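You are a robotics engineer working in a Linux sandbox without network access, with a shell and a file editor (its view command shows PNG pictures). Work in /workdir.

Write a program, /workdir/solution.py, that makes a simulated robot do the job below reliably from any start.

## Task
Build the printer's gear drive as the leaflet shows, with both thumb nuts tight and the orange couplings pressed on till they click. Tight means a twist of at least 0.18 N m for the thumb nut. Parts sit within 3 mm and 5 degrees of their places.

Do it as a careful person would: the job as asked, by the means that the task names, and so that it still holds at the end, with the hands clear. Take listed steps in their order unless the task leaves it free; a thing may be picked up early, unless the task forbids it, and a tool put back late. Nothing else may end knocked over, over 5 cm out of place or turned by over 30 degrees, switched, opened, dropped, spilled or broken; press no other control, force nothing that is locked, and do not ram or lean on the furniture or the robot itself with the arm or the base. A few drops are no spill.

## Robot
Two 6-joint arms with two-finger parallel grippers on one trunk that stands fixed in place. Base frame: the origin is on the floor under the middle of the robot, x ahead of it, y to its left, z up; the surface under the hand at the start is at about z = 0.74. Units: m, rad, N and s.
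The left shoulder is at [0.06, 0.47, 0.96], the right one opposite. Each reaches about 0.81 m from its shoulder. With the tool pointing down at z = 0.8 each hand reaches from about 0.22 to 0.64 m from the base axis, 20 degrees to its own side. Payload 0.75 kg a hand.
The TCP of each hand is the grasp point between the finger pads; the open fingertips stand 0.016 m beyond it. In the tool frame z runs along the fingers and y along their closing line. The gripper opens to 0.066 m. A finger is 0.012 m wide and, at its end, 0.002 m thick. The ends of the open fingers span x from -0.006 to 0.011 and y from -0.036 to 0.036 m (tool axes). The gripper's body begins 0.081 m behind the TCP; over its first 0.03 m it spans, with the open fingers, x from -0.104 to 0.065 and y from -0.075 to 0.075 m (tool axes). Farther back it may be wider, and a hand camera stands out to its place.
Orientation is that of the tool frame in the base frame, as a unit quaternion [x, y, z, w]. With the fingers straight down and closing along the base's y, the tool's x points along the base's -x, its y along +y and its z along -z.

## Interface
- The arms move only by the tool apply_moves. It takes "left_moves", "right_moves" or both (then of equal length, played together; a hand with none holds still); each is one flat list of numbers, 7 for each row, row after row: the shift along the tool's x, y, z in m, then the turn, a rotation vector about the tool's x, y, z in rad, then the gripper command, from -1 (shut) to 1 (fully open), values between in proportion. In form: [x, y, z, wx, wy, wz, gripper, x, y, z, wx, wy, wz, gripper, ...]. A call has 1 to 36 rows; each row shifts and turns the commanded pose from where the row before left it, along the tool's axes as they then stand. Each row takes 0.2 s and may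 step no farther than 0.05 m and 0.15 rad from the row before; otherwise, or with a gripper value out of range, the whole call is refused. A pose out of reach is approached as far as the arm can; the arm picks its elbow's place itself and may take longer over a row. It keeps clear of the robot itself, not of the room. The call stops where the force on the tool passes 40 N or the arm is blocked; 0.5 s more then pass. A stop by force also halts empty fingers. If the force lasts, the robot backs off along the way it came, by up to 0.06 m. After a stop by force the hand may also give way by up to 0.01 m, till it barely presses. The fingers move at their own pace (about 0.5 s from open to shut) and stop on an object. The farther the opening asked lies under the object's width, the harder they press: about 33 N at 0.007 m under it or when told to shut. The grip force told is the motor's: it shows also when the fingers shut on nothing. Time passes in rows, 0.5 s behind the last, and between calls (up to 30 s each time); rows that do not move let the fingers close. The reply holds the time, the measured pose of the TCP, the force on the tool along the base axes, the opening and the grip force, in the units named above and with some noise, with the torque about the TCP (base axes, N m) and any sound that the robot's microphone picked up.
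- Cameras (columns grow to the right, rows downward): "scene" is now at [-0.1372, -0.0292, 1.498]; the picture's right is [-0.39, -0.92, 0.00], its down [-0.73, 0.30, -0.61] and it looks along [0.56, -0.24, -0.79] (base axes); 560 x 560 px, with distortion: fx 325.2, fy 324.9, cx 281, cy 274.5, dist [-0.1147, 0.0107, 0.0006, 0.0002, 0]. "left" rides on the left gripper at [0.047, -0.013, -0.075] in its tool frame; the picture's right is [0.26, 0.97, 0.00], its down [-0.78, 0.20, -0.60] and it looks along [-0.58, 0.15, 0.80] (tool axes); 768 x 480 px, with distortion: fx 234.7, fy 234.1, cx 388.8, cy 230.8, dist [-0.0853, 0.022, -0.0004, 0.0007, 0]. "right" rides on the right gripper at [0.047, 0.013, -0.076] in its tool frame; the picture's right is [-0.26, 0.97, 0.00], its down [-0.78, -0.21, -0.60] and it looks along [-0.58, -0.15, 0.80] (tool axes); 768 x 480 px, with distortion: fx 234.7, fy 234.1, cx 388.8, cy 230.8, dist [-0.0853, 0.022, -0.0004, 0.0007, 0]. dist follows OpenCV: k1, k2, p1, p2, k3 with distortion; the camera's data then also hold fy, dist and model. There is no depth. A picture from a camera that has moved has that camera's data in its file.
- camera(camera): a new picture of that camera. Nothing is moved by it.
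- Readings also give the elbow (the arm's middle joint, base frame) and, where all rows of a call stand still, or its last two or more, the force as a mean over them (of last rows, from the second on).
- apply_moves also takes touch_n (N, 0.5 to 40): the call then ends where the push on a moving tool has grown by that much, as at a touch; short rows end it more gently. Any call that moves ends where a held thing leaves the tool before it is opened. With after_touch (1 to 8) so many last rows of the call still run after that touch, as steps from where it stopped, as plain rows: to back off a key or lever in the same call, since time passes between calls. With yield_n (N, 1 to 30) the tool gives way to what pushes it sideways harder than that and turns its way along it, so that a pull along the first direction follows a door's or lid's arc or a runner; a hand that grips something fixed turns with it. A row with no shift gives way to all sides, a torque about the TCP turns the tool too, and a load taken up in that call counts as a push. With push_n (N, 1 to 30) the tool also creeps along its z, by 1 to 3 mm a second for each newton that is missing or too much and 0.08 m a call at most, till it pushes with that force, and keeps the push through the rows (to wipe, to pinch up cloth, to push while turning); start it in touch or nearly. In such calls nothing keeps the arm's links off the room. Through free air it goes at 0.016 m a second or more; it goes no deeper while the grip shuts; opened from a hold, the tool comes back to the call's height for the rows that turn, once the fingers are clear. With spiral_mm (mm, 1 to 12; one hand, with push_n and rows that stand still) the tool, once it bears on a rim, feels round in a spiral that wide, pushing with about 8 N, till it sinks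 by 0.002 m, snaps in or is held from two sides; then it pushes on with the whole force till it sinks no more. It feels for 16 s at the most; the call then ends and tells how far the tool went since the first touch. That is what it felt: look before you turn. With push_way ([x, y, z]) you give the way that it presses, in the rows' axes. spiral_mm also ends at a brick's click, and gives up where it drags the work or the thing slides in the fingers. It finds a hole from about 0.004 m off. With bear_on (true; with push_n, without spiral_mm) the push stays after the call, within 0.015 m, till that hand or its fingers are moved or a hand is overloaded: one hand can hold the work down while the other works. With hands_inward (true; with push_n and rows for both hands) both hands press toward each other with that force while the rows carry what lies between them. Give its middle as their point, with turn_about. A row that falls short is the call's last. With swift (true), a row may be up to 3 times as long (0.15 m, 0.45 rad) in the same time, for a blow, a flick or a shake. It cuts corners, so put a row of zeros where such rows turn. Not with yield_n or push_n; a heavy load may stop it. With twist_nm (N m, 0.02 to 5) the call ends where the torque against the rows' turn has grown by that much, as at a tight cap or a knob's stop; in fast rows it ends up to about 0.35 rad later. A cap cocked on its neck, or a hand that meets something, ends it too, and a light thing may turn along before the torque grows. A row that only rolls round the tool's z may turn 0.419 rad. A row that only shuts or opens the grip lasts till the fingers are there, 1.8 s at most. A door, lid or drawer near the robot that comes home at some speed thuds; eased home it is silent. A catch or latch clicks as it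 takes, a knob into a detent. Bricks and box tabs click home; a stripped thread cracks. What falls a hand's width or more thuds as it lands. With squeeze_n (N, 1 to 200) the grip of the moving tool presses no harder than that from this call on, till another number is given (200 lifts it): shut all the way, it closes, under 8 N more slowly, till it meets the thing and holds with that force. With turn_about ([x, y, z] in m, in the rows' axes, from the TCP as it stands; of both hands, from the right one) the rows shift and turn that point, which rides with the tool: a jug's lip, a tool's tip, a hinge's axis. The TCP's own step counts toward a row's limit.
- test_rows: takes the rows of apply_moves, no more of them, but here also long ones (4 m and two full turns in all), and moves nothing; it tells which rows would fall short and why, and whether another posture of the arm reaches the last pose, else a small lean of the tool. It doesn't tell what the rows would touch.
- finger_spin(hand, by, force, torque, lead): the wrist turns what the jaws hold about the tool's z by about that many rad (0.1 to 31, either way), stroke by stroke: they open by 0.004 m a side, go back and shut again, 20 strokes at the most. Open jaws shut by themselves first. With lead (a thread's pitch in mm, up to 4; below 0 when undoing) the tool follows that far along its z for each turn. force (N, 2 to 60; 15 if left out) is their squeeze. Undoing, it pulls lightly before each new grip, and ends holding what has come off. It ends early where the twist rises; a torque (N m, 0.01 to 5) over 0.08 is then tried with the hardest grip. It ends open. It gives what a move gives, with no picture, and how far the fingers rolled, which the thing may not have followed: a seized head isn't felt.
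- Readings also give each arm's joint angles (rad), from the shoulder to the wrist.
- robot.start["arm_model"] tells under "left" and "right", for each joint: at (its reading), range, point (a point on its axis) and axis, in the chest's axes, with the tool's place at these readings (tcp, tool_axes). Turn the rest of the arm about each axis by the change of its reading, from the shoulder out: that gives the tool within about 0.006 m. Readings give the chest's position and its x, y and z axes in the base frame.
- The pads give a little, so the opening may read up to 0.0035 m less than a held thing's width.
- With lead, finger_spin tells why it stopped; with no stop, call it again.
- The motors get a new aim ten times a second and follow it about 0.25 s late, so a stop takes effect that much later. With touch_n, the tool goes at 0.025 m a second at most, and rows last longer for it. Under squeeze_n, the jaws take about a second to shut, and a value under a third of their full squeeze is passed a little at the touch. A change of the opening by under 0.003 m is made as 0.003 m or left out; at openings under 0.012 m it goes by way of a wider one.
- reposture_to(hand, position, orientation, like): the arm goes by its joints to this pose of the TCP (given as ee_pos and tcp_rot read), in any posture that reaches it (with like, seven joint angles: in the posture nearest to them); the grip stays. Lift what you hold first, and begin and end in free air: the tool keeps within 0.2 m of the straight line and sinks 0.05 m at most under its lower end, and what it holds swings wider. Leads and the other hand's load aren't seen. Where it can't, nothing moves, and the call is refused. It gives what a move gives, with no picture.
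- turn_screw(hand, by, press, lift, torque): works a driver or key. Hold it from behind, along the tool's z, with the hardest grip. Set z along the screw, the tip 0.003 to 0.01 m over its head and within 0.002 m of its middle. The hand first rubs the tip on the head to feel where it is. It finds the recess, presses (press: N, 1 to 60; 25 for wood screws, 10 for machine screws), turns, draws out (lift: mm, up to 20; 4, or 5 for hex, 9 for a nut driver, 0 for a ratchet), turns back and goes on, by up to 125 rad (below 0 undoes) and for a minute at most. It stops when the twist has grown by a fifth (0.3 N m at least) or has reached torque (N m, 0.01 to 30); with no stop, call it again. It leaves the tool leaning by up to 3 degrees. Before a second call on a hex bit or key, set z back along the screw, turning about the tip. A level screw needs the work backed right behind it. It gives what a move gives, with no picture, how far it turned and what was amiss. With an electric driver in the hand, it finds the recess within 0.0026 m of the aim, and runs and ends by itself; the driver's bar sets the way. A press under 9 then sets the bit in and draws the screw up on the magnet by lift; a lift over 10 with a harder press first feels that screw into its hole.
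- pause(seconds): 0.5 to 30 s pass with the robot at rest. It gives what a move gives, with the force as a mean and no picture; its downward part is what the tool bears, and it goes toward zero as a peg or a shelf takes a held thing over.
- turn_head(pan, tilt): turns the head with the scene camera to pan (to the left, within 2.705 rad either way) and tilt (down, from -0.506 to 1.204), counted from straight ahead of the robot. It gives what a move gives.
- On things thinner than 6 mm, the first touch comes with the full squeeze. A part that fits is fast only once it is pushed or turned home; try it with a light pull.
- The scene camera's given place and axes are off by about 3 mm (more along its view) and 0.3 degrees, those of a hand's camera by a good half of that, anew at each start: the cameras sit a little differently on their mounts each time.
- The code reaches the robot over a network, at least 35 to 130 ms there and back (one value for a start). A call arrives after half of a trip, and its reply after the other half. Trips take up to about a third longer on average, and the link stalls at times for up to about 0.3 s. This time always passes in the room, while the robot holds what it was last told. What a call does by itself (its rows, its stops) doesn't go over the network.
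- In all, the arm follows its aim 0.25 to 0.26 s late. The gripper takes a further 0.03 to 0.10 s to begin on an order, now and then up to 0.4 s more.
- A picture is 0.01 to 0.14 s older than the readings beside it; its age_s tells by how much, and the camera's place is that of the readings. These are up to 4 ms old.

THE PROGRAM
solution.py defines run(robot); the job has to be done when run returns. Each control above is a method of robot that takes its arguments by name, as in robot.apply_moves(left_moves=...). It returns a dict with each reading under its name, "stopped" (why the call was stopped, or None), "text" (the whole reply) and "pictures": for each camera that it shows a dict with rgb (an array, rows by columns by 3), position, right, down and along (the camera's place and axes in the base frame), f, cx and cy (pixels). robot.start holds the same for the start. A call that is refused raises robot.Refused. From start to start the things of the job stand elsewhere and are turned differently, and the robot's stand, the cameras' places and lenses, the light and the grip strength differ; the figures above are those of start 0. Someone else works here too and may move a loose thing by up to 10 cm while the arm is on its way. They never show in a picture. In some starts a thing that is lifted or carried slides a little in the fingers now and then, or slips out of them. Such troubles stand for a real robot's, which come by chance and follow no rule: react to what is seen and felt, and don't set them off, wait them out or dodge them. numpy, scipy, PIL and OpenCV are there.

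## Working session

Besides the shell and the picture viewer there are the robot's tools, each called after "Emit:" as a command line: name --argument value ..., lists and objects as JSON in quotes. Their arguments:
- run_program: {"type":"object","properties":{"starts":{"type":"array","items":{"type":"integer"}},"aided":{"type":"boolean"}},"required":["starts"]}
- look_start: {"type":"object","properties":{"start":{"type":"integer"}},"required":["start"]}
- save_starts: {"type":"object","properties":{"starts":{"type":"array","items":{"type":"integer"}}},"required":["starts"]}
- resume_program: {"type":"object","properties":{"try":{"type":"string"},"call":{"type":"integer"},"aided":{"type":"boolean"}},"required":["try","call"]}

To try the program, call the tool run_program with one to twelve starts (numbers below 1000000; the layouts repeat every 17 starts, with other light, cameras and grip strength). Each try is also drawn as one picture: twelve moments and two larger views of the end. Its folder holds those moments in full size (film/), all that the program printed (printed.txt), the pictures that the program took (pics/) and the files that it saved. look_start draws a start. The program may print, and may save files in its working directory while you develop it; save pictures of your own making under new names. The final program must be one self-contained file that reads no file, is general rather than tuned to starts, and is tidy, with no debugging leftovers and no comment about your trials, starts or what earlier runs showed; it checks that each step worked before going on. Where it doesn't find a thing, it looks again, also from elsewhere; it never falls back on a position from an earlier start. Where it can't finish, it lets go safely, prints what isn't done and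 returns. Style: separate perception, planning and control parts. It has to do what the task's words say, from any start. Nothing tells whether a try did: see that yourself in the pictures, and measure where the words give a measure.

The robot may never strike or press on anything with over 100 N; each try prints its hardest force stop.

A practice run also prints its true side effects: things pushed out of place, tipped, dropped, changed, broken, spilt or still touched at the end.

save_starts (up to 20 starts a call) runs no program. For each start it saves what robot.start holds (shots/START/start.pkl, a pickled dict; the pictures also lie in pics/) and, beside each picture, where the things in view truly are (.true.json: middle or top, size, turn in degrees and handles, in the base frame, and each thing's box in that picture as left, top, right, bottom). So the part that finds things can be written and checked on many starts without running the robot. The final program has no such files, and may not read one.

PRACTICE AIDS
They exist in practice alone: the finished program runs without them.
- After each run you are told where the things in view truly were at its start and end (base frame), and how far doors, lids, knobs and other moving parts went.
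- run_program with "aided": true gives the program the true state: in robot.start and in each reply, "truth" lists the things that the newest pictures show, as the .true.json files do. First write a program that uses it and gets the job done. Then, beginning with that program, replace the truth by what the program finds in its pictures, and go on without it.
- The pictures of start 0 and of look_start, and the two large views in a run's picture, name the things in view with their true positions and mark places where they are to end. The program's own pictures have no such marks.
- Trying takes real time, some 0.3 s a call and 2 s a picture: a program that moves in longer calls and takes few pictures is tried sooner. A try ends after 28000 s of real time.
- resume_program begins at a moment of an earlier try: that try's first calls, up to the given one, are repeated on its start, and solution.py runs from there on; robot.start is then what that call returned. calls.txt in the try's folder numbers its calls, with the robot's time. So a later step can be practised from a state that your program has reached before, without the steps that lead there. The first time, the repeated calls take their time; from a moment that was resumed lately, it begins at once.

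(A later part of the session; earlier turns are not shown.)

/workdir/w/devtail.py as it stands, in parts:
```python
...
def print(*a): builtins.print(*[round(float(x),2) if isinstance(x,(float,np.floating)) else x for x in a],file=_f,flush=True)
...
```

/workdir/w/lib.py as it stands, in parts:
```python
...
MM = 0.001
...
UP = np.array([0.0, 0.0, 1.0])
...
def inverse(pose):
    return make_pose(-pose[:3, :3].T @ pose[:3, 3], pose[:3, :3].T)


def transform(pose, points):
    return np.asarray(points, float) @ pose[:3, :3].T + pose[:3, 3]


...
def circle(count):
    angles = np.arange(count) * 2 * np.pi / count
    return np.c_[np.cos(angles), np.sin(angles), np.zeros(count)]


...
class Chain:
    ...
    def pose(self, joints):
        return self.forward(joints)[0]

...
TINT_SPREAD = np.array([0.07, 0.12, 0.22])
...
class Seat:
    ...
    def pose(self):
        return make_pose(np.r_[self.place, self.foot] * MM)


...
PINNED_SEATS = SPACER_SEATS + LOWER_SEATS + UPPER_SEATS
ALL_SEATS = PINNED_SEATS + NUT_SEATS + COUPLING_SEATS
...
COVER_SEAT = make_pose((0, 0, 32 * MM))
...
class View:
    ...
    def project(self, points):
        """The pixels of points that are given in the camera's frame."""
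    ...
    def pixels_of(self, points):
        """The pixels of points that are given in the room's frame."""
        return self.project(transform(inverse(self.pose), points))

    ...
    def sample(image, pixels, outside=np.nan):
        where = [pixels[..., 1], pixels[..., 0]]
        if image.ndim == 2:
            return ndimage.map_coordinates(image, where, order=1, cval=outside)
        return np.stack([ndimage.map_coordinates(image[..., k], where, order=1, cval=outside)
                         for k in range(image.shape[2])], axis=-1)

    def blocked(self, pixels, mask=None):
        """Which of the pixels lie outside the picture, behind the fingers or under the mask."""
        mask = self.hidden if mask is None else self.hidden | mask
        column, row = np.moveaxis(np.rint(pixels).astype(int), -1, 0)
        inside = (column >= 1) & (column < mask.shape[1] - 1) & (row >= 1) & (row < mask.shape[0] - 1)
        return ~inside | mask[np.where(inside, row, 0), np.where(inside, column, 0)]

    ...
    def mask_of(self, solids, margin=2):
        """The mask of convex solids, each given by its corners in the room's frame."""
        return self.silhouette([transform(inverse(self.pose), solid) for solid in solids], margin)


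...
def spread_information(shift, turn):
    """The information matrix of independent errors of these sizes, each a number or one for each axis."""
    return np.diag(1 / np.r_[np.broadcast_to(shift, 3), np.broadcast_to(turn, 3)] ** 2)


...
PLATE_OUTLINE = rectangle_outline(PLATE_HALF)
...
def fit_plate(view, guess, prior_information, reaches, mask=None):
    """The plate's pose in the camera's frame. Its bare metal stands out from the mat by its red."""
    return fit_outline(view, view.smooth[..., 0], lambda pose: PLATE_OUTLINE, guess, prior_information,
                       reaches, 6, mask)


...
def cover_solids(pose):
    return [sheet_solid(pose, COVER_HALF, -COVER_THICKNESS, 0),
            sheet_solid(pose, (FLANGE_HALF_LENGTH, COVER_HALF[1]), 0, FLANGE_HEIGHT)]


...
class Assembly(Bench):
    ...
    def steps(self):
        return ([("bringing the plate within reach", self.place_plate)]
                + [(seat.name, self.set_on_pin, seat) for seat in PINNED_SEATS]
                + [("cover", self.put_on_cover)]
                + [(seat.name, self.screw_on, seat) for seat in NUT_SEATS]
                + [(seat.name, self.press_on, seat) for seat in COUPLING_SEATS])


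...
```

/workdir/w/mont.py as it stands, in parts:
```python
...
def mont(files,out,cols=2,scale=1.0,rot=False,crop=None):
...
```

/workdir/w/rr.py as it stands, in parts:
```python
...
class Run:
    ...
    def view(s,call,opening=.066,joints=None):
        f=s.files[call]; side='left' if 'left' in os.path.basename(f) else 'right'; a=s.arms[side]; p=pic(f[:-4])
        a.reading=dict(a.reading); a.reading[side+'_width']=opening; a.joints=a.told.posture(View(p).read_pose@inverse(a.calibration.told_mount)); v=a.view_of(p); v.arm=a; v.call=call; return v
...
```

```bash
cd /workdir && cat > w/sum.py <<'EOF'
import sys,glob,re
for d in sorted(glob.glob(f'/workdir/runs/{sys.argv[1]}_*')):
    try: L=open(d+'/out.txt').read().split('\n')
    except Exception: L=open(d+'/printed.txt').read().split('\n')
    call='0'; out=[]
    for i,l in enumerate(L):
        if l.startswith('   #'): call=l.split()[1]
        if (re.match(r'^[a-zA-Z].*: ',l) or 'Error' in l) or ('HEARD' in l and 'snap' not in l): out.append(f'  @{call} L{i+1} '+l.strip()[:170])
    print(d.split('/')[-1], 'snaps',sum('HEARD' in l and 'snap' in l for l in L), [l for l in L if l.startswith('MARK')][-1:]); 
    if out: print('\n'.join(out))
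EOF
python3 w/sum.py 018; awk '/^cover [0-9]/{p=1} p' runs/018_start205/out.txt | grep -v "^   #" | cut -c1-140
```

```text
018_start200 snaps 0 ['MARK 191']
  @115 L77 blue gear: the blue gear is not where it was seen
  @142 L94 blue gear: no blue gear is in sight
  @166 L111 blue gear: no blue gear is in sight
  @190 L128 blue gear: no blue gear is in sight
  @190 L130 Stopped: blue gear failed 4 times. Not done: blue gear; red gear; white gear; middle yellow gear; outer yellow gear; green gear; black gear; cover; thumb nut at the pinio
018_start201 snaps 2 ['MARK 695']
018_start202 snaps 0 ['MARK 334']
  @226 L153 white gear: the white gear is not where it was seen
  @272 L179 white gear: the white gear is not where it was seen
  @301 L199 white gear: the white gear is not where it was seen
  @330 L219 white gear: the white gear is not where it was seen
  @330 L221 Stopped: white gear failed 4 times. Not done: white gear; middle yellow gear; outer yellow gear; green gear; black gear; cover; thumb nut at the pinion's end; thumb nut a
018_start203 snaps 0 ['MARK 638']
  @301 L197 outer yellow gear: the yellow gear is not where it was seen
  @491 L349 thumb nut at the pinion's end: the thumb nut at the pinion's end came off its stud
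  @530 L369 thumb nut at the pinion's end: the fingers met something above the thumb nut
  @561 L389 thumb nut at the pinion's end: the thumb nut is not where it was seen
  @622 L429 HEARD 630 thud
  @622 L431 thumb nut at the pinion's end: the thumb nut at the pinion's end came off its stud
  @622 L433 Stopped: thumb nut at the pinion's end failed 4 times. Not done: thumb nut at the pinion's end; thumb nut at the other end; coupling of the black gear; coupling of the gr
018_start204 snaps 2 ['MARK 694']
  @587 L388 coupling of the black gear: the coupling of the black gear did not click
018_start205 snaps 2 ['MARK 641']
  @181 L124 red gear: the red gear is not where it was seen
cover 505.9
 take cover [ 396. -228.] 96.0 24.0 505.9
   cover 143 145 [ 1.97 -0.26  0.   -0.    0.01 26.53]
   cover 130 141 [-0.08 -0.13  0.   -0.    0.03  0.17]
   at [ 0.14 -0.56  0.66 -0.92  0.27 -1.7 ] [ 9.8  7.7 -5.9]
   shut 55.6
   cover 139 141 [ 0.57 -0.64  0.51 -2.27  3.23 -4.65]
   cover 116 141 [ 0.05 -0.07 -0.07 -2.25  0.91  0.34]
   plate 50 50 [-0.03 -0.24  0.05 -0.28  0.01 -1.42]
   cover 137 141 [-0.1   0.05  0.11 -1.23 -1.11 -0.99]
   devplate 55 56 [ 0.08  0.09 -0.03  0.06 -0.1   0.25]
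   over [ 0.5  -0.21 22.39  4.56  4.56 -5.2 ]
   over [ 0.08  0.38 16.66 -2.86 -0.64 -5.15]
   lower 8.0 [-0.81  0.33 10.9   0.36  1.77  1.36] [ 0.8 -0.3  3.6]
   lower 8.0 [-0.79  0.19 10.62  0.59  1.34  1.96] [4.1 1.6 1.9]
   lower 8.0 [ 0.68 -0.72  9.13 -0.4  -1.02 -2.13] [ 6.8  2.8 -1. ]
   lower 4.0 [ 0.72 -0.68  3.44 -2.25 -2.3  -0.17] [-5.6 -1.7  1.7]
   lower 0.0 [ 0.31  0.11  1.78 -0.75 -1.36 -2.3 ] [-14.6  -5.2   6.2]
   plate 210 212 [ 0.5  -0.08 -0.41 -3.24  1.93 -1.  ]
   cover 133 153 [-0.64  0.52  0.8  -8.39 -5.2   0.81]
MARK 441
thumb nut at the pinion's end 532.7
 pick right thumb nut [ 312.82 -115.22] 53.78 0.0 56.96 532.7
   locate 1 48 68 [-0.32 -0.88] [-1.05 -0.72]
   at [ 0.18  0.03  0.19  3.2  -0.78  1.07] [ 0.8 -0.1  4.1]
   shut 24.1
   held [ 0.41 -0.61 19.18] 18 33 [ 0.16 -0.13 19.35] 24 24 [ 0.33 -0.23 19.35]
   hold 23 24 [-0.08  0.1   0.  ] 24.1
   plate 171 198 [ 0.08 -0.1   1.06  3.67  7.88  0.29]
   engage [ 0.38 -0.12  5.48] [ 0.98 -0.91 -3.64] [5.5 2.4 4.7]
   plate 134 176 [-0.29  0.07 -0.21  0.46 -0.27  0.38]
   devlook 24 24 [ 1.6  -1.12 -1.26] [ 1.69 -1.21 -1.26]
   stroke 0 5.23 [-0.06 -1.66 -6.54] [-13.3  -5.9  -2.8] -0.04 24.1 False
   regrip -4.32 [ 2.16 -3.59 -5.71]
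   stroke 1 4.37 [ 3.08 -3.78 -5.77] [ 4.4  1.5 -0.2] -0.06 24.4 False
   regrip 3.04 [ 1.1  -2.36 -4.85]
   stroke 2 3.51 [-0.24 -2.66 -7.23] [0.9 0.6 5.4] 0.04 24.8 False
   regrip -8.18 [ 0.93 -4.13 -4.64]
   stroke 3 2.66 [ 0.67 -4.9  -4.02] [-3.3 -0.5 -3.9] -0.06 24.8 False
   regrip 5.24 [ 0.54 -3.11 -6.67]
   stroke 4 1.8 [-1.71 -3.95 -8.1 ] [-7.8 -3.6  1.8] 0.02 24.1 False
   regrip -3.53 [ 1.84 -4.78 -8.06]
   stroke 5 0.94 [ 0.96 -6.08 -6.27] [-13.9  -5.7  -4.6] -0.02 24.4 False
   regrip 5.64 [ 0.13 -3.32 -7.94]
   stroke 6 0.09 [-2.27 -4.7  -9.71] [1.2 0.5 3.1] 0.07 24.4 False
   regrip -5.08 [ 1.35 -5.82 -8.79]
   nip 2.01 -0.02 24.8
   nip 2.03 0.21 24.8
   nip 2.05 0.4 24.8
   nip 2.09 0.4 24.8
   stroke 7 -0.71 [ 0.44 -6.2  -8.14] [11.4  5.2  0.2] 0.4 24.8 True
   plate 205 213 [ 0.3  -4.44 -0.1  -2.88 -1.01 27.06]
MARK 502
thumb nut at the other end 657.0
 pick right thumb nut [ 287.83 -518.83] -11.85 0.0 23.45 657.0
   locate 1 51 68 [3.75 3.65] [-1.33  0.37]
   at [ 0.1  -0.36  0.09  3.52 -0.8  -1.93] [-0.9 -1.3  2.9]
   shut 24.1
   held [-0.67 -0.18 19.44] 18 32 [-1.12  0.01 19.7 ] 24 24 [-1.4   0.01 19.7 ]
   hold 23 24 [-0.03  0.03 -0.  ] 24.1
   plate 90 90 [ 0.11  0.56  0.01  0.54 -0.14  2.83]
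   engage [ 0.61 -0.22  5.04] [ 0.49 -0.67 -0.83] [-12.5  -1.9  12.1]
   plate 89 91 [-0.01  0.4   0.    0.6  -0.15 -0.64]
   devlook 24 24 [ 0.86 -1.41 -0.9 ] [ 0.88 -1.44 -0.9 ]
   stroke 0 7.74 [ 1.58  0.21 -4.22] [-5.3 -2.   4.2] 0.17 24.4 False
   stroke 1 6.88 [-0.71  3.36 -2.72] [ 2.8  0.3 -0.1] -0.05 24.1 False
   stroke 2 6.03 [ 0.04  2.59 -3.36] [-1.4  0.7  1.3] 0.14 24.4 False
   stroke 3 5.17 [-1.75  5.47 -3.18] [-2.6  1.1  0.1] 0.06 23.5 False
   stroke 4 4.32 [-0.01  3.3  -4.46] [-0.4  0.2  2.7] 0.02 24.4 False
   stroke 5 3.46 [-0.39  3.88 -5.52] [-3.3 -0.8  3.6] 0.01 24.1 False
   stroke 6 2.6 [-0.22  3.75 -6.7 ] [-3.6 -0.7 -0.1] 0.0 24.1 False
   nip 1.0 0.11 24.1
   nip 1.02 0.21 24.1
   nip 1.05 0.34 24.1
   nip 1.08 0.4 24.1
   nip 1.11 0.38 24.1
   nip 1.14 0.4 24.1
   nip 1.17 0.43 24.1
   stroke 7 1.96 [-2.07  3.53 -7.61] [-1.7  0.1 -0.7] 0.43 24.1 True
   plate 106 106 [-1.68  1.49 -0.58  0.   -1.75  8.78]
MARK 561
coupling of the black gear 764.2
 pick right orange coupling [ 341.09 -489.76] -4.0 0.0 37.43 764.2
   locate 1 55 62 [1.29 0.67] [-0.22  0.04]
   at [-1.22  0.04  0.61  3.15  4.53  0.36] [ 0.9 -0.2  5.1]
   shut 18.9
   held [ 5.08  0.07 18.88] 26 30 [ 4.3  -0.17 19.13] 26 30 [ 4.18 -0.17 19.13]
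   hold 24 30 [ 0.11  0.23 -0.  ] 18.9
   plate 158 159 [-0.25  0.1  -0.04 -0.92  0.14  1.11]
   engage [0.28 0.37 2.7 ] [ 0.04  0.83 -2.04] [-8.8 -3.4  4.7]
   plate 160 161 [-0.16  0.09 -0.05 -0.31  0.09  0.47]
   devlook 28 30 [ 0.   -0.1  -1.74] [ 0.14  0.23 -1.74]
   press [ 0.07  0.68 -3.29] [-6.7 -1.4  7.8] 
   press [-0.09  0.71 -4.64] [-6.3 -3.   7.9] 
   press [-0.03  0.79 -5.45] [ 3.3  2.2 14. ] 
   press [ 0.02  0.82 -6.01] [-0.8  0.4 15.7] 
   press [-0.05  0.86 -6.47] [ 3.   3.9 19.4] 
   HEARD 588 snap
   press [  0.41   0.74 -10.87] [ 2.3  2.1 17.4] snap
   plate 158 159 [-0.04 -0.08 -0.05 -1.06  0.05 -0.  ]
MARK 593
coupling of the green gear 797.3
 pick right orange coupling [534.39 -57.54] 40.58 15.0 41.86 797.3
   locate 1 51 62 [-1.5  -1.45] [-0.07  0.17]
   at [ 0.48 -0.36 -0.54  2.75 -6.34  2.1 ] [12.6 10.8 -4.2]
   shut 18.7
   put [ 480.74 -100.23] [ 0.32 -0.31 -1.61] [-6.3 -5.9  3.6] 18.7
 pick right orange coupling [479.74 -99.73] 40.93 0.0 30.0 817.0
   locate 1 57 62 [ 1.53 -0.71] [-0.22 -0.07]
   at [-1.3  -0.2  -0.8  -1.73  6.38 -2.89] [-0.2  0.4 -0.1]
   shut 18.7
   held [ 5.01  1.25 20.34] 29 32 [ 4.79 -0.08 20.41] 29 32 [ 4.96 -0.14 20.41]
   hold 24 32 [-0.05  0.14 -0.  ] 18.7
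   plate 99 102 [ 0.16  0.03  0.02 -0.26 -0.04  0.21]
   engage [ 0.69 -0.02  5.55] [-0.16  0.83 -2.58] [ 2.7 -0.6  8.1]
   plate 92 94 [-0.22  0.11 -0.03  0.18  0.06  0.4 ]
   devlook 29 31 [ 0.12 -0.08 -2.43] [ 0.27  0.08 -2.43]
   press [ 0.17  0.62 -3.69] [2.1 0.1 8.9] 
   press [-0.09  0.84 -5.26] [ 1.1  1.3 11. ] 
   press [ 0.16  0.84 -6.15] [ 0.6  1.9 11.7] 
   press [ 0.26  0.75 -6.52] [ 3.8  1.6 15. ] 
   press [ 0.31  0.69 -7.17] [ 1.8  1.5 18.4] 
   HEARD 635 snap
   press [  0.52   1.13 -11.  ] [ 5.3  2.7 17.9] snap
   plate 108 115 [ 0.01 -0.15 -0.31 -0.16  0.38  0.27]
MARK 641
```

```bash
cd /workdir && sed -n 326,352p runs/018_start203/out.txt | grep -v "^   #" | cut -c1-140; echo ...; sed -n 405,433p runs/018_start203/out.txt | grep -v "^   #"| cut -c1-140; echo; sed -n 366,389p runs/018_start204/out.txt | grep -v "^   #"| cut -c1-140; grep -h "stroke\|regrip" runs/018_start201/out.txt | cut -c1-100 | head -40
```

```text
   lower 4.0 [-0.27 -0.79  0.61 -1.72 -0.33 -0.52] [-12.1  -6.3   0.3]
   lower 0.0 [-0.21 -0.24  0.43 -1.63 -0.37 -0.61] [-17.5  -8.6   0.8]
   plate 223 232 [-0.71 -0.24 -0.4  -0.96  0.59 -0.97]
   cover 148 159 [ 0.61 -0.52  0.49 -0.05  2.2   0.25]
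MARK 476
thumb nut at the pinion's end 568.9
 pick right thumb nut [ 424.51 -473.46] -0.57 0.0 77.6 568.9
   locate 1 37 68 [0.62 1.28] [-1.33  0.45]
   at [-0.63  0.18 -0.47 -3.52  2.54  3.75] [3.1 0.6 4.6]
   shut 24.1
   held [ 0.96  0.53 19.68] 21 34 [ 1.34  0.4  19.39] 24 24 [ 1.24 -0.08 19.39]
   hold 24 24 [-0.01  0.01  0.  ] 24.1
   plate 158 214 [ 0.36  0.58  1.32  3.3   8.83 -1.48]
   engage [ 0.31 -0.33  6.48] [ 0.01  0.94 -1.44] [-0.9 -1.3  5.6]
   plate 139 163 [-0.2  -0.13 -0.56  0.39 -3.24  1.93]
   devlook 24 24 [0.83 1.44 1.59] [0.84 1.42 1.59]
   stroke 0 6.94 [ 2.81  3.32 -1.56] [ 1.1 -1.   6.4] 0.01 24.1 False
   stroke 1 6.08 [-5.77  1.73 -1.14] [1.9 3.2 0.9] -0.02 25.8 False
thumb nut at the pinion's end: the thumb nut at the pinion's end came off its stud
TROUBLE 607.1
...
thumb nut at the pinion's end 769.9
 pick left thumb nut [399.92  34.23] -51.93 0.0 15.74 741.7
   locate 1 45 68 [-0.04 -0.05] [-0.56 -0.03]
   at [-0.5  -0.46  0.86 -0.06  0.42  0.9 ] [-5.5  6.7  2.8]
   shut 24.8
   put [361.49  -0.02] [ 0.45 -0.08 -0.92] [ 1.5 -3.1  4.2] 24.8
 pick right thumb nut [359.55   0.08] 57.75 0.0 22.0 775.1
   locate 1 51 68 [0.98 0.17] [-0.84 -0.69]
   at [-0.53 -0.11  0.13 -2.91  3.89  5.06] [1.1 2.7 4.4]
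   shut 24.7
   held [ 0.1   0.64 18.78] 18 36 [ 0.24 -0.14 18.57] 24 24 [ 0.27 -0.12 18.57]
   hold 24 24 [ 0.03 -0.01 -0.  ] 24.7
   plate 175 218 [ 0.78  0.41  2.44  5.53 14.43  0.15]
   engage [ 1.06 -0.07  1.08] [-1.65  0.37 -2.09] [3.1 2.3 4.4]
   plate 153 171 [-0.1  -0.24 -0.1   1.56 -1.41  2.2 ]
   devlook 24 24 [-0.86  0.81  2.13] [-0.85  0.83  2.13]
   stroke 0 6.36 [-0.33 -1.29 -6.47] [-0.8 -0.8  0.6] -0.02 24.7 False
   regrip -4.54 [-2.83 -3.67 -5.17]
   stroke 1 5.5 [-3.77 -0.73 -1.63] [15.5 13.3 -1.8] 0.02 24.8 False
   HEARD 630 thud
   regrip 3.2 [-3.64 -1.48 -5.31]
thumb nut at the pinion's end: the thumb nut at the pinion's end came off its stud
TROUBLE 834.5
Stopped: thumb nut at the pinion's end failed 4 times. Not done: thumb nut at the pinion's end; thumb nut at the other end; coupling of the 

   locate 1 53 62 [-1.51 -0.05] [-0.1  -0.24]
   at [ 0.29 -0.05 -0.    1.58  0.68 -3.19] [ 0.5 -0.9 -8.2]
   shut 18.3
   held [ 4.07  0.95 21.44] 24 29 [ 2.32 -0.63 21.68] 26 29 [ 2.45 -0.68 21.68]
   hold 25 29 [-0.02  0.07  0.  ] 18.3
   plate 159 159 [-0.57 -0.28  0.16  0.76  0.09 -0.76]
   engage [-0.28  0.63  4.16] [ 0.57  0.16 -2.25] [-1.8 -0.9  5.5]
   plate 160 160 [-0.09  0.14  0.17  0.9  -0.09 -0.11]
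   devlook 24 27 [ 0.42  0.3  -2.39] [ 0.47 -0.14 -2.39]
   press [ 0.69  0.12 -4.02] [2.7 0.3 7.5] 
   press [ 0.54  0.09 -5.01] [-0.7 -1.6  9.1] 
   press [ 0.56 -0.36 -6.9 ] [ 0.4 -0.7  8.6] 
   press [ 0.71 -0.06 -7.33] [ 6.   2.4 13.8] 
   press [ 0.59 -0.07 -7.97] [ 2.6  0.5 16.5] 
   press [ 0.58 -0.05 -8.33] [-1.5 -1.7 19.5] 
   press [ 0.67 -0.08 -8.54] [ 6.3  2.3 22.4] 
   press [  0.61  -0.07 -10.63] [ 5.1  1.1 22.6] 
   press [  0.59  -0.06 -10.91] [ 2.9 -0.3 24.3] 
coupling of the black gear: the coupling of the black gear did not click
TROUBLE 822.4
   stroke 0 5.39 [-0.18 -0.76 -4.92] [1.2 0.7 2.2] 0.02 24.2 False
   stroke 1 4.54 [ 0.66 -0.18 -4.54] [4.4 3.6 3.3] -0.02 24.8 False
   stroke 2 3.68 [-0.42 -0.07 -5.4 ] [-2.4 -0.9 -0.1] 0.04 24.6 False
   stroke 3 2.82 [-0.05  0.02 -7.2 ] [3.1 3.9 2.4] 0.01 24.2 False
   stroke 4 1.96 [ 0.61  0.26 -8.14] [-8.8 -6.8  0.7] 0.12 24.7 False
   stroke 5 1.11 [ 0.37  0.3  -8.94] [11.1  8.8  2.8] 0.0 25.0 False
   stroke 6 0.25 [ 0.11 -0.03 -8.86] [ 2.1  1.3 -0.3] 0.02 24.2 False
   stroke 7 -0.61 [ 0.45  0.17 -9.15] [6.3 5.5 0.7] 0.02 24.2 False
   stroke 8 -0.74 [-0.71  0.89 -9.4 ] [-3.1 -2.3 -0.4] 0.45 24.2 True
   stroke 0 6.11 [-0.8  -0.   -3.55] [ 1.1  0.4 10.6] 0.0 24.2 False
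   stroke 1 5.25 [-0.7  -2.17 -4.34] [2.4 0.3 0.5] -0.05 24.7 False
   stroke 2 4.4 [-1.88 -2.06 -4.79] [0.  0.3 1.1] -0.05 24.8 False
   stroke 3 3.54 [-1.85 -1.9  -5.48] [-3.1  0.2  1. ] -0.01 24.2 False
   stroke 4 2.68 [-2.05 -1.71 -6.27] [-0.4  1.2  2.3] 0.08 24.2 False
   stroke 5 1.82 [-2.23 -1.92 -7.17] [-5.8 -0.5  0.3] -0.04 25.0 False
   stroke 6 0.96 [-2.23 -2.13 -7.67] [-3.5 -0.3  1. ] -0.04 24.4 False
   stroke 7 0.33 [-0.13 -3.96 -8.2 ] [ 3.6  1.1 -1.1] 0.43 24.2 True
```

```bash
cd /workdir && sed -n 148,153p runs/018_start202/out.txt | cut -c1-140;  sed -n 174,179p runs/018_start202/out.txt | cut -c1-140; cat > w/t3.py <<'EOF'
from rr import *
r=Run('018_start202'); r2=Run('018_start200'); r3=Run('018_start203')
mont([r.files[226],r.files[272],r2.files[115],r3.files[561]],'/workdir/w/a.png',2,.8)
EOF
python3 w/t3.py
```

```text
MARK 223
white gear 270.6
 pick left white gear [369.03  82.04] -52.12 0.0 45.4 186.4
   # 226
   locate 0 0 83 [0. 0.] [-0.  0.]
white gear: the white gear is not where it was seen
   shut 11.2
   put [257.1   61.93] [ 0.12  0.21 -0.06] [ 7.1 14.2 -0.7] 11.2
 pick right white gear [259.87  59.67] -0.22 0.0 17.26 346.2
   # 272
   locate 0 43 87 [0. 0.] [0.32 1.62]
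white gear: the white gear is not where it was seen
```

View /workdir/w/a.png

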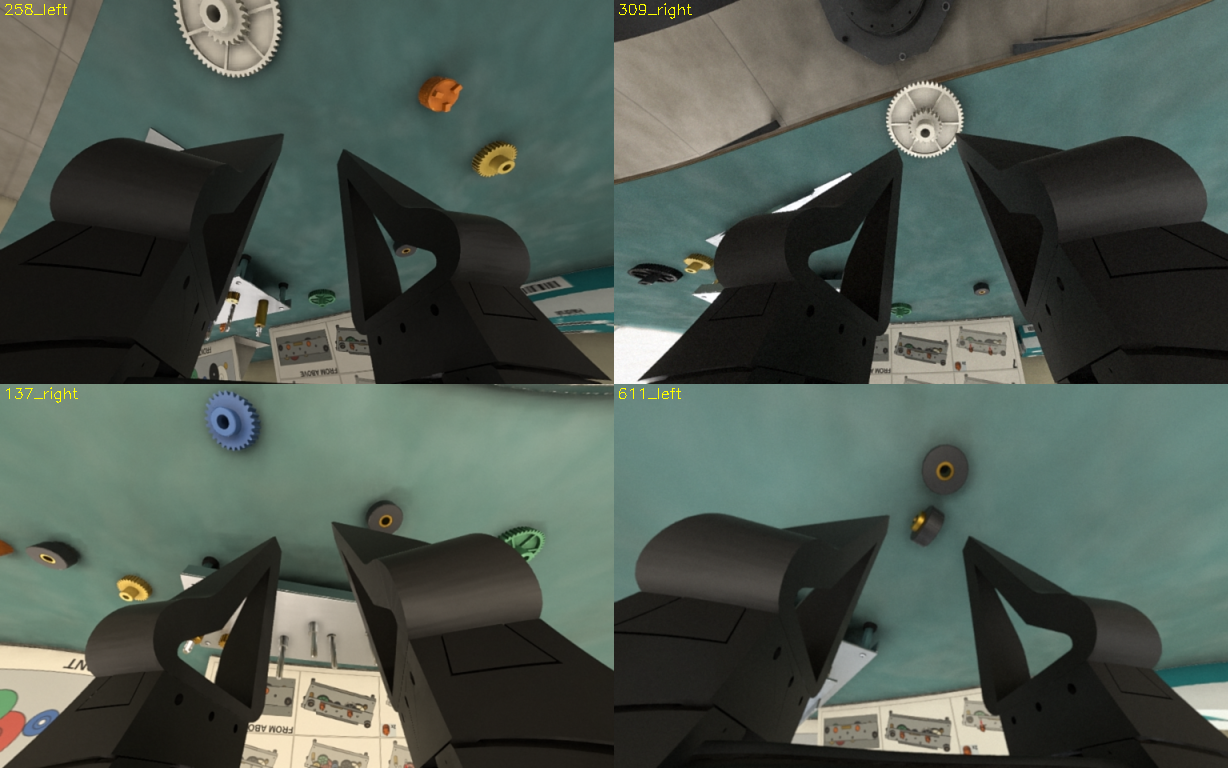

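```bash
cd /workdir && grep -n -A3 "   held" runs/018_start203/out.txt | sed -n '/^33[0-9]/,/^34[0-9]/p' | head; cat > w/t3.py <<'EOF'
from rr import *
r=Run('018_start203'); r5=Run('018_start205')
ims=[]
def calls_after(r,name,pat):
    out=[];on=False;c=None
    for l in r.lines:
        if l.startswith(name): on=True
        if l.startswith('   #'): c=int(l.split()[1])
        if on and l.startswith(pat): out.append(c)
    return out
for rr,k in((r,0),(r5,0)):
    c=calls_after(rr,"thumb nut at the pinion",'   hold')[k]; v=rr.view(c,.0245); P=rr.marks[max(m for m in rr.marks if m<c)]['layout']['plate']
    mask=v.mask_of(cover_solids(P@COVER_SEAT),4)
    f=fit_plate(v,inverse(v.pose)@P,spread_information([0.004, 0.004, 0.002], [0.008, 0.008, 0.02]),(10,6,3,2,2),mask); print(c,f.inliers,f.expected)
    im=v.rgb[...,::-1].copy(); im[mask]=im[mask]*.8
    for pose,col in((inverse(v.pose)@P,(0,255,0)),(f.pose,(255,0,255))):
        px=v.project(transform(pose,PLATE_OUTLINE[0]))
        for p in px[~v.blocked(px,mask)]: cv2.circle(im,tuple(np.rint(p).astype(int)),1,col,-1)
    ims.append(im)
mont(ims,'/workdir/w/a.png',1,1.3)
EOF
python3 w/t3.py
```

```text
339:   held [ 0.96  0.53 19.68] 21 34 [ 1.34  0.4  19.39] 24 24 [ 1.24 -0.08 19.39]
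340-   # 487
487 158 217
452 173 198
```

View /workdir/w/a.png

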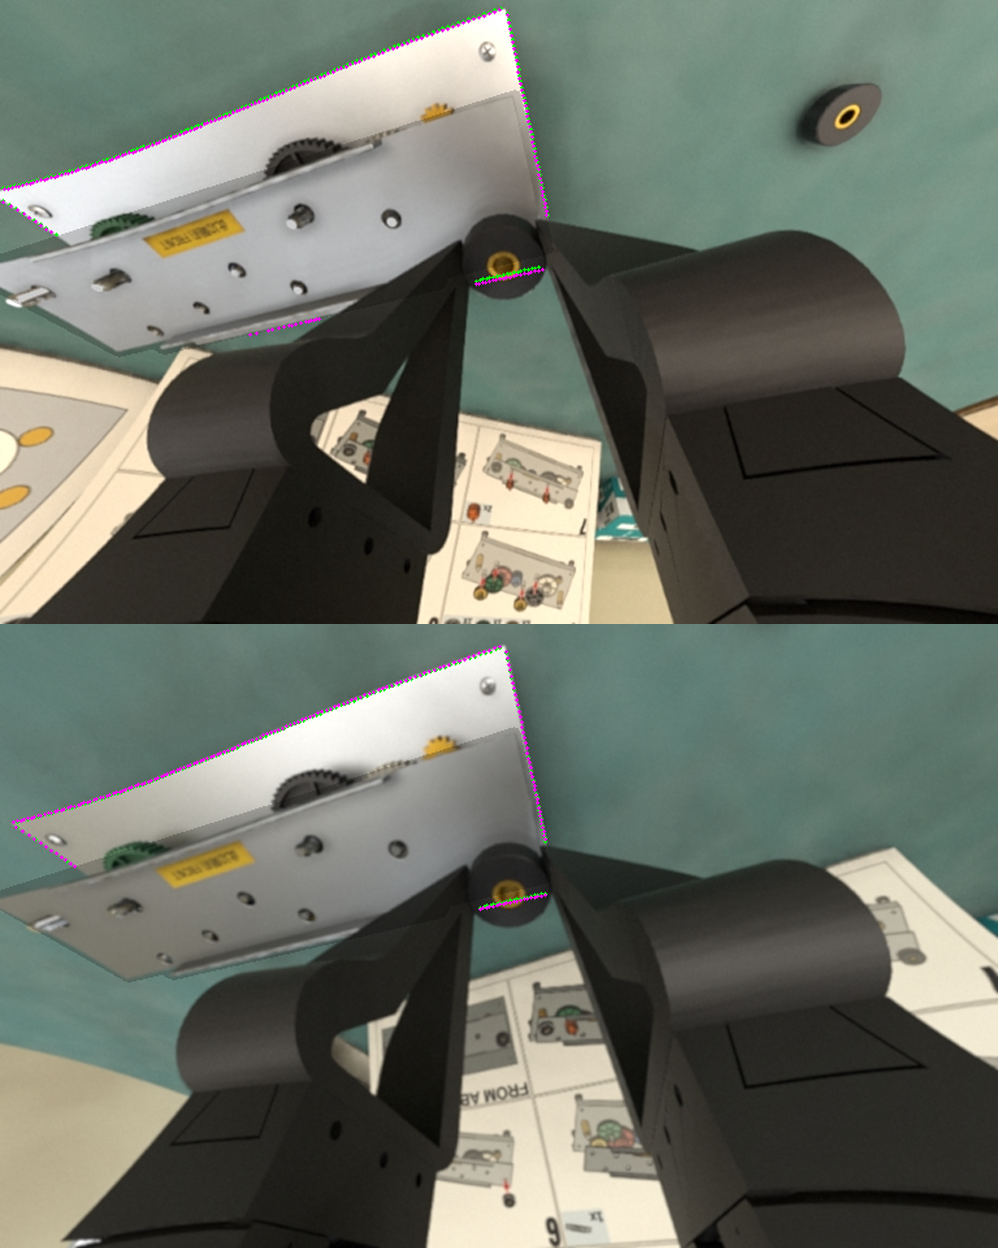

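```bash
cd /workdir && for s in 201 204; do awk '/^coupling of the black gear [0-9]/{p=1} p' runs/018_start$s/out.txt | grep "press\|held\|engage\|shut\|^coup" | cut -c1-110 | awk '{printf "%s\n",$0}' | tail -34; done | grep -v "press.* [0-9]\.[0-9]*\] *$"; for s in 201 203 204; do awk '/^cover [0-9]/{p=1} /^thumb/{p=0} p' runs/018_start$s/out.txt | grep "lower\|   cover\|plate" | cut -c1-100 | tail -11; echo; done; python3 - <<'EOF'
import sys; sys.path.insert(0,'/workdir/w')
from rr import *
ims=[]
for n in ('018_start204',):
    r=Run(n); on=False
    for l in r.lines:
        if l.startswith('coupling'): on=True
        if l.startswith('   #'): c=int(l.split()[1])
        if on and (l.startswith('   held') or l.startswith('   devlook')or l.startswith('   locate')): ims.append(cv2.resize(cv2.imread(r.files[c])[110:290,290:470],None,fx=2,fy=2,interpolation=cv2.INTER_CUBIC))
mont(ims[:6],'/workdir/w/a.png',3)
EOF
```

```text
coupling of the black gear 842.6
   shut 19.0
   held [ 3.74  0.93 19.35] 25 29 [ 3.69 -0.41 19.63] 25 28 [ 3.58 -0.38 19.63]
   engage [ 0.68 -0.12  4.08] [-0.48  0.12 -3.05] [-0.3 -0.1  7.2]
   press [-0.59  0.21 -4.37] [-0.4 -0.1 10.9] 
   press [-0.34  0.21 -6.23] [ 3.7  1.5 12.4] 
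   press [-0.16  0.12 -7.03] [-3.3 -1.6 14.6] 
   press [-0.22  0.18 -7.49] [-1.2 -1.4 15.8] 
   press [ -0.28   0.23 -11.57] [10.7  6.5 16.3] snap
coupling of the green gear 871.2
   shut 19.0
   held [ 5.62  1.27 22.77] 29 35 [ 5.25 -0.24 22.86] 28 34 [ 5.22 -0.43 22.86]
   engage [ 0.9  -1.74  1.03] [ 0.03  0.27 -0.46] [-2.2 -0.9 10.8]
   engage [0.55 0.15 3.73] [ 0.18  0.47 -1.85] [1.8 0.5 9. ]
   press [ 0.12  0.11 -4.05] [-4.  -2.  11.8] 
   press [ 0.1   0.05 -4.97] [-5.8 -3.6 14. ] 
   press [ 0.09  0.14 -5.38] [ 4.8  1.3 17.9] 
   press [ 0.42  0.21 -5.91] [ 0.9 -1.1 19.3] 
   press [ 0.28 -0.34 -9.97] [10.7  3.6 18.7] snap
coupling of the black gear 786.7
   shut 18.3
   held [ 4.07  0.95 21.44] 24 29 [ 2.32 -0.63 21.68] 26 29 [ 2.45 -0.68 21.68]
   engage [-0.28  0.63  4.16] [ 0.57  0.16 -2.25] [-1.8 -0.9  5.5]
   press [ 0.71 -0.06 -7.33] [ 6.   2.4 13.8] 
   press [ 0.59 -0.07 -7.97] [ 2.6  0.5 16.5] 
   press [ 0.58 -0.05 -8.33] [-1.5 -1.7 19.5] 
   press [ 0.67 -0.08 -8.54] [ 6.3  2.3 22.4] 
   press [  0.61  -0.07 -10.63] [ 5.1  1.1 22.6] 
   press [  0.59  -0.06 -10.91] [ 2.9 -0.3 24.3] 
coupling of the black gear: the coupling of the black gear did not click
coupling of the black gear 881.8
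   shut 18.5
   held [ 3.71 -0.06 20.  ] 26 29 [ 3.44 -0.34 20.11] 23 29 [ 3.49 -0.33 20.1 ]
   engage [ 0.   -0.07  4.  ] [ 0.48  0.84 -1.59] [ 0.6 -0.4  8. ]
   press [ 0.45  0.98 -3.72] [ 1.5  0.9 11.1] 
   press [ 0.31  0.69 -5.04] [ 4.   2.4 12.4] 
   press [ 0.32  0.67 -5.81] [ 3.5  1.2 13.1] 
   press [ 0.59  0.69 -6.68] [-1.8 -2.2 15.5] 
   press [ 0.55  0.69 -7.06] [ 7.9  3.5 20. ] 
   press [  0.4    0.11 -10.93] [ 9.7  5.2 17.6] snap
coupling of the green gear 914.6
   shut 18.5
   held [ 4.26 -0.42 21.12] 27 31 [ 4.35 -0.33 21.33] 28 31 [ 4.3  -0.32 21.33]
   engage [-0.32 -0.33  4.95] [ 0.45  0.71 -2.16] [ 1.1 -1.   9.5]
   press [ 0.36  0.79 -4.77] [ 4.9  1.2 10.7] 
   press [ 0.53  0.63 -5.28] [ 2.   0.8 14.2] 
   press [ 0.51  0.75 -5.94] [-2.4 -1.5 15.4] 
   press [ 0.52  0.62 -6.29] [ 3.9  0.  19.3] 
   press [  0.43  -0.07 -10.66] [ 6.2  0.8 16.3] snap
   lower 8.0 [-1.2  -1.16  9.11 -3.27  1.57  0.97] [-12.5  -5.4  -0.4]
   lower 4.0 [-1.13  0.37  4.86  1.83  1.76  1.75] [1.  2.7 3.4]
   lower 0.0 [-1.12  0.75  2.1   4.79  3.79 -0.65] [2.2 3.4 8.5]
   lower 0.0 [-1.01  0.55  2.19  3.27  2.7   1.38] [-8.4 -2.6  2.5]
   lower 0.0 [-1.07  0.38  2.2   2.43  2.15  2.62] [-3.2  0.1  4.6]
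   lower 0.0 [-1.1   0.29  2.13  1.28  3.23  1.17] [10.6  8.5 -4.3]
   lower 0.0 [-1.09  0.19  2.22  1.17  3.17  3.24] [1.7 4.4 4.2]
   lower 0.0 [-1.04  0.26  2.16  3.35  0.32  3.84] [-8.8 -3.6  3.6]
   lower 0.0 [-1.3  -0.21  2.    1.39  1.06  6.  ] [10.6  8.7 -4.2]
   plate 206 208 [-0.45 -0.21 -0.04  0.7  -0.62 -0.75]
   cover 157 169 [ 0.22  0.27  0.76 -6.1  -4.21  2.41]

   lower 8.0 [ 0.1   0.49 10.81  1.49 -0.7  -1.32] [-6.3 -4.3  4.5]
   lower 8.0 [ 0.13  0.56 10.7   1.65  1.5  -1.19] [2.8 1.8 7.6]
   lower 8.0 [ 0.09  0.47 10.43  1.12 -0.7  -1.31] [7.2 3.5 9.5]
   lower 8.0 [ 0.13  0.3  10.42  1.12 -0.71 -1.37] [-4.2 -2.   6.7]
   lower 8.0 [-0.    0.21 10.41 -2.8   1.61 -1.08] [-12.1  -4.9   5. ]
   lower 8.0 [ 0.01  0.23 10.54 -1.24 -0.63 -1.24] [ 9.   4.6 -0.9]
   lower 8.0 [-0.44 -0.47  8.7   4.3  -0.35  1.61] [13.2  5.7 -3.7]
   lower 4.0 [-0.27 -0.79  0.61 -1.72 -0.33 -0.52] [-12.1  -6.3   0.3]
   lower 0.0 [-0.21 -0.24  0.43 -1.63 -0.37 -0.61] [-17.5  -8.6   0.8]
   plate 223 232 [-0.71 -0.24 -0.4  -0.96  0.59 -0.97]
   cover 148 159 [ 0.61 -0.52  0.49 -0.05  2.2   0.25]

   cover 135 141 [-0.4   1.2   0.36  0.76  1.76 -1.41]
   cover 137 141 [-0.12 -0.06 -0.17  1.29  1.28  0.33]
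   plate 49 49 [-0.14 -0.11  0.06  0.17  0.17  1.94]
   cover 138 141 [-0.02  0.05  0.03  1.01 -0.73 -0.21]
   devplate 46 47 [-0.19  0.13  0.05 -0.06  0.18 -0.91]
   lower 8.0 [-0.04  0.78  9.43  6.6   0.94  4.9 ] [1.8 1.5 2.3]
   lower 4.0 [ 0.39 -0.25  3.95 -1.37 -0.98 -2.36] [-2.5 -2.5  2.2]
   lower 0.0 [ 0.2  -0.08  2.29 -1.88  1.78 -1.29] [-3.5 -2.5  7.3]
   lower 0.0 [0.2  0.81 1.3  1.13 2.37 3.42] [-0.2 -1.6  6.3]
   plate 205 208 [-0.13 -0.17 -0.54  1.5   1.6  -1.91]
   cover 144 151 [ 0.46  0.44  1.47 -8.23 14.67 -0.27]
```

View /workdir/w/a.png

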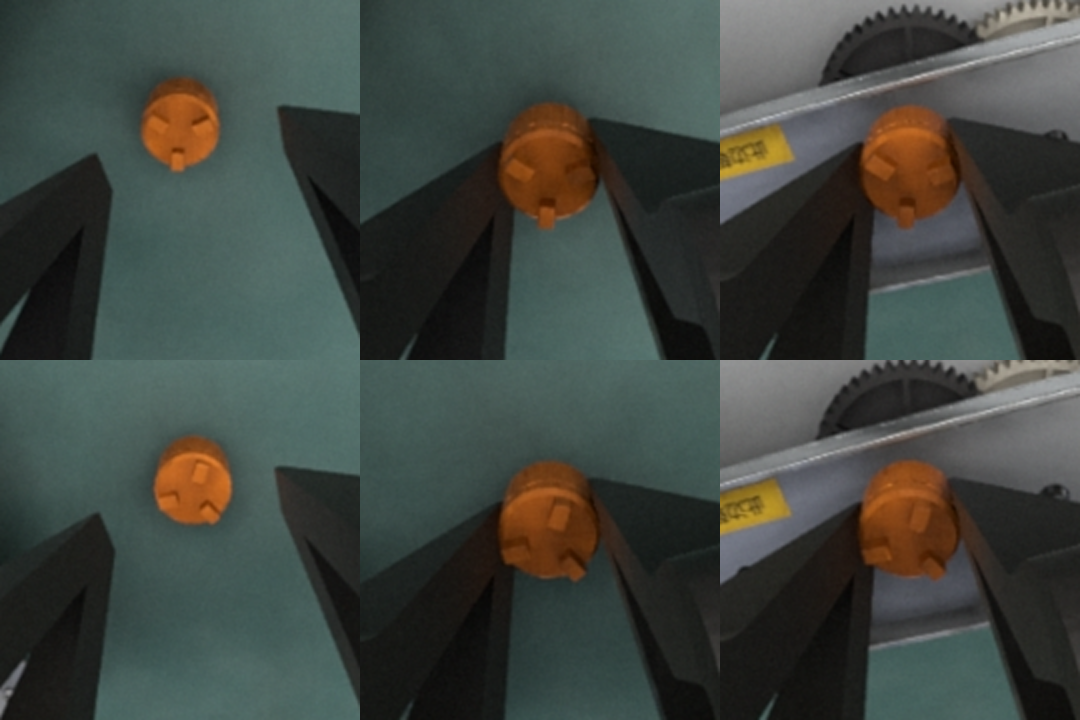

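```bash
cd /workdir && cat > w/t4.py <<'EOF'
from rr import *
import collections
res=collections.defaultdict(list)
def face(kind):
    r=kind.steps[-1][0]
    return np.vstack([circle(16)*q*MM for q in (np.linspace(4.6,5.6,2) if r<8 else np.linspace(6,r-2,2))])+UP*kind.height
for n in ('018_start201','018_start203','018_start204','018_start205','018_start202'):
    r=Run(n); ms=sorted(r.marks)
    for a,b in zip(ms,ms[1:]):
        A,B=r.marks[a]['layout'],r.marks[b]['layout']
        if not A or len(B['filled'])==len(A['filled']): continue
        seat=SN[B['filled'][-1]]; c=max(k for k in r.files if k<=b); v=r.view(c,seat.kind.grip_width+.01)
        P=v.pose@fit_plate(v,inverse(v.pose)@B['plate'],spread_information([0.001, 0.001, 0.001], [0.003, 0.003, 0.005]),(3,2,2),v.mask_of(cover_solids(B['plate']@COVER_SEAT),4) if B['covered'] else None).pose
        for s in ALL_SEATS:
            if B['covered']!=(s not in PINNED_SEATS): continue
            px=v.pixels_of(transform(P@s.pose,face(s.kind))); ok=~v.blocked(px)
            if ok.mean()<.6: continue
            if s.name in B['filled'] and s is not seat: continue
            t=np.median(v.sample(v.tint,px[ok]),axis=0)
            res[s.kind.name,s is seat].append(t-s.kind.tint)
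for k in sorted(res):
    a=np.array(res[k]); d=np.linalg.norm(a/TINT_SPREAD,axis=1); print(k,len(a),a.mean(0),a.std(0),'d',d.min().round(1),d.max().round(1))
EOF
python3 w/t4.py
```

```text
('black gear', False) 27 [-0.03 -0.01  0.99] [0.03 0.04 0.16] d 2.9 5.8
('black gear', True) 4 [-0.02  0.02 -0.01] [0.01 0.01 0.02] d 0.3 0.5
('blue gear', False) 5 [ 0.23 -0.36  0.55] [0.01 0.03 0.1 ] d 4.7 5.4
('blue gear', True) 5 [0.01 0.   0.24] [0.01 0.01 0.04] d 0.8 1.4
('brass spacer', True) 10 [ 0.19 -0.09  0.37] [0.02 0.03 0.19] d 2.6 4.3
('green gear', False) 18 [0.4  0.27 0.12] [0.03 0.02 0.18] d 5.6 7.0
('green gear', True) 4 [-0.01  0.01 -0.04] [0.02 0.01 0.02] d 0.2 0.5
('orange coupling', False) 11 [-0.54  0.71  0.37] [0.01 0.03 0.19] d 9.4 10.4
('orange coupling', True) 6 [ 0.02 -0.09  0.06] [0.02 0.08 0.04] d 0.5 1.7
('red gear', False) 8 [-0.71  0.13  0.76] [0.03 0.02 0.29] d 10.4 11.4
('red gear', True) 5 [-0.02  0.01  0.12] [0.02 0.01 0.04] d 0.5 1.0
('thumb nut', False) 2 [-0.25 -0.01  0.47] [0. 0. 0.] d 4.1 4.2
('thumb nut', True) 6 [ 0.01 -0.01 -0.06] [0.01 0.02 0.05] d 0.3 0.6
('white gear', False) 12 [-0.04  0.07 -0.22] [0.03 0.04 0.22] d 0.3 2.9
('white gear', True) 4 [-0.02 -0.    0.03] [0.02 0.01 0.06] d 0.3 0.6
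('yellow gear', False) 36 [-0.19  0.64  0.01] [0.04 0.03 0.2 ] d 5.5 6.9
('yellow gear', True) 8 [-0.02 -0.   -0.01] [0.02 0.03 0.03] d 0.2 0.7
```

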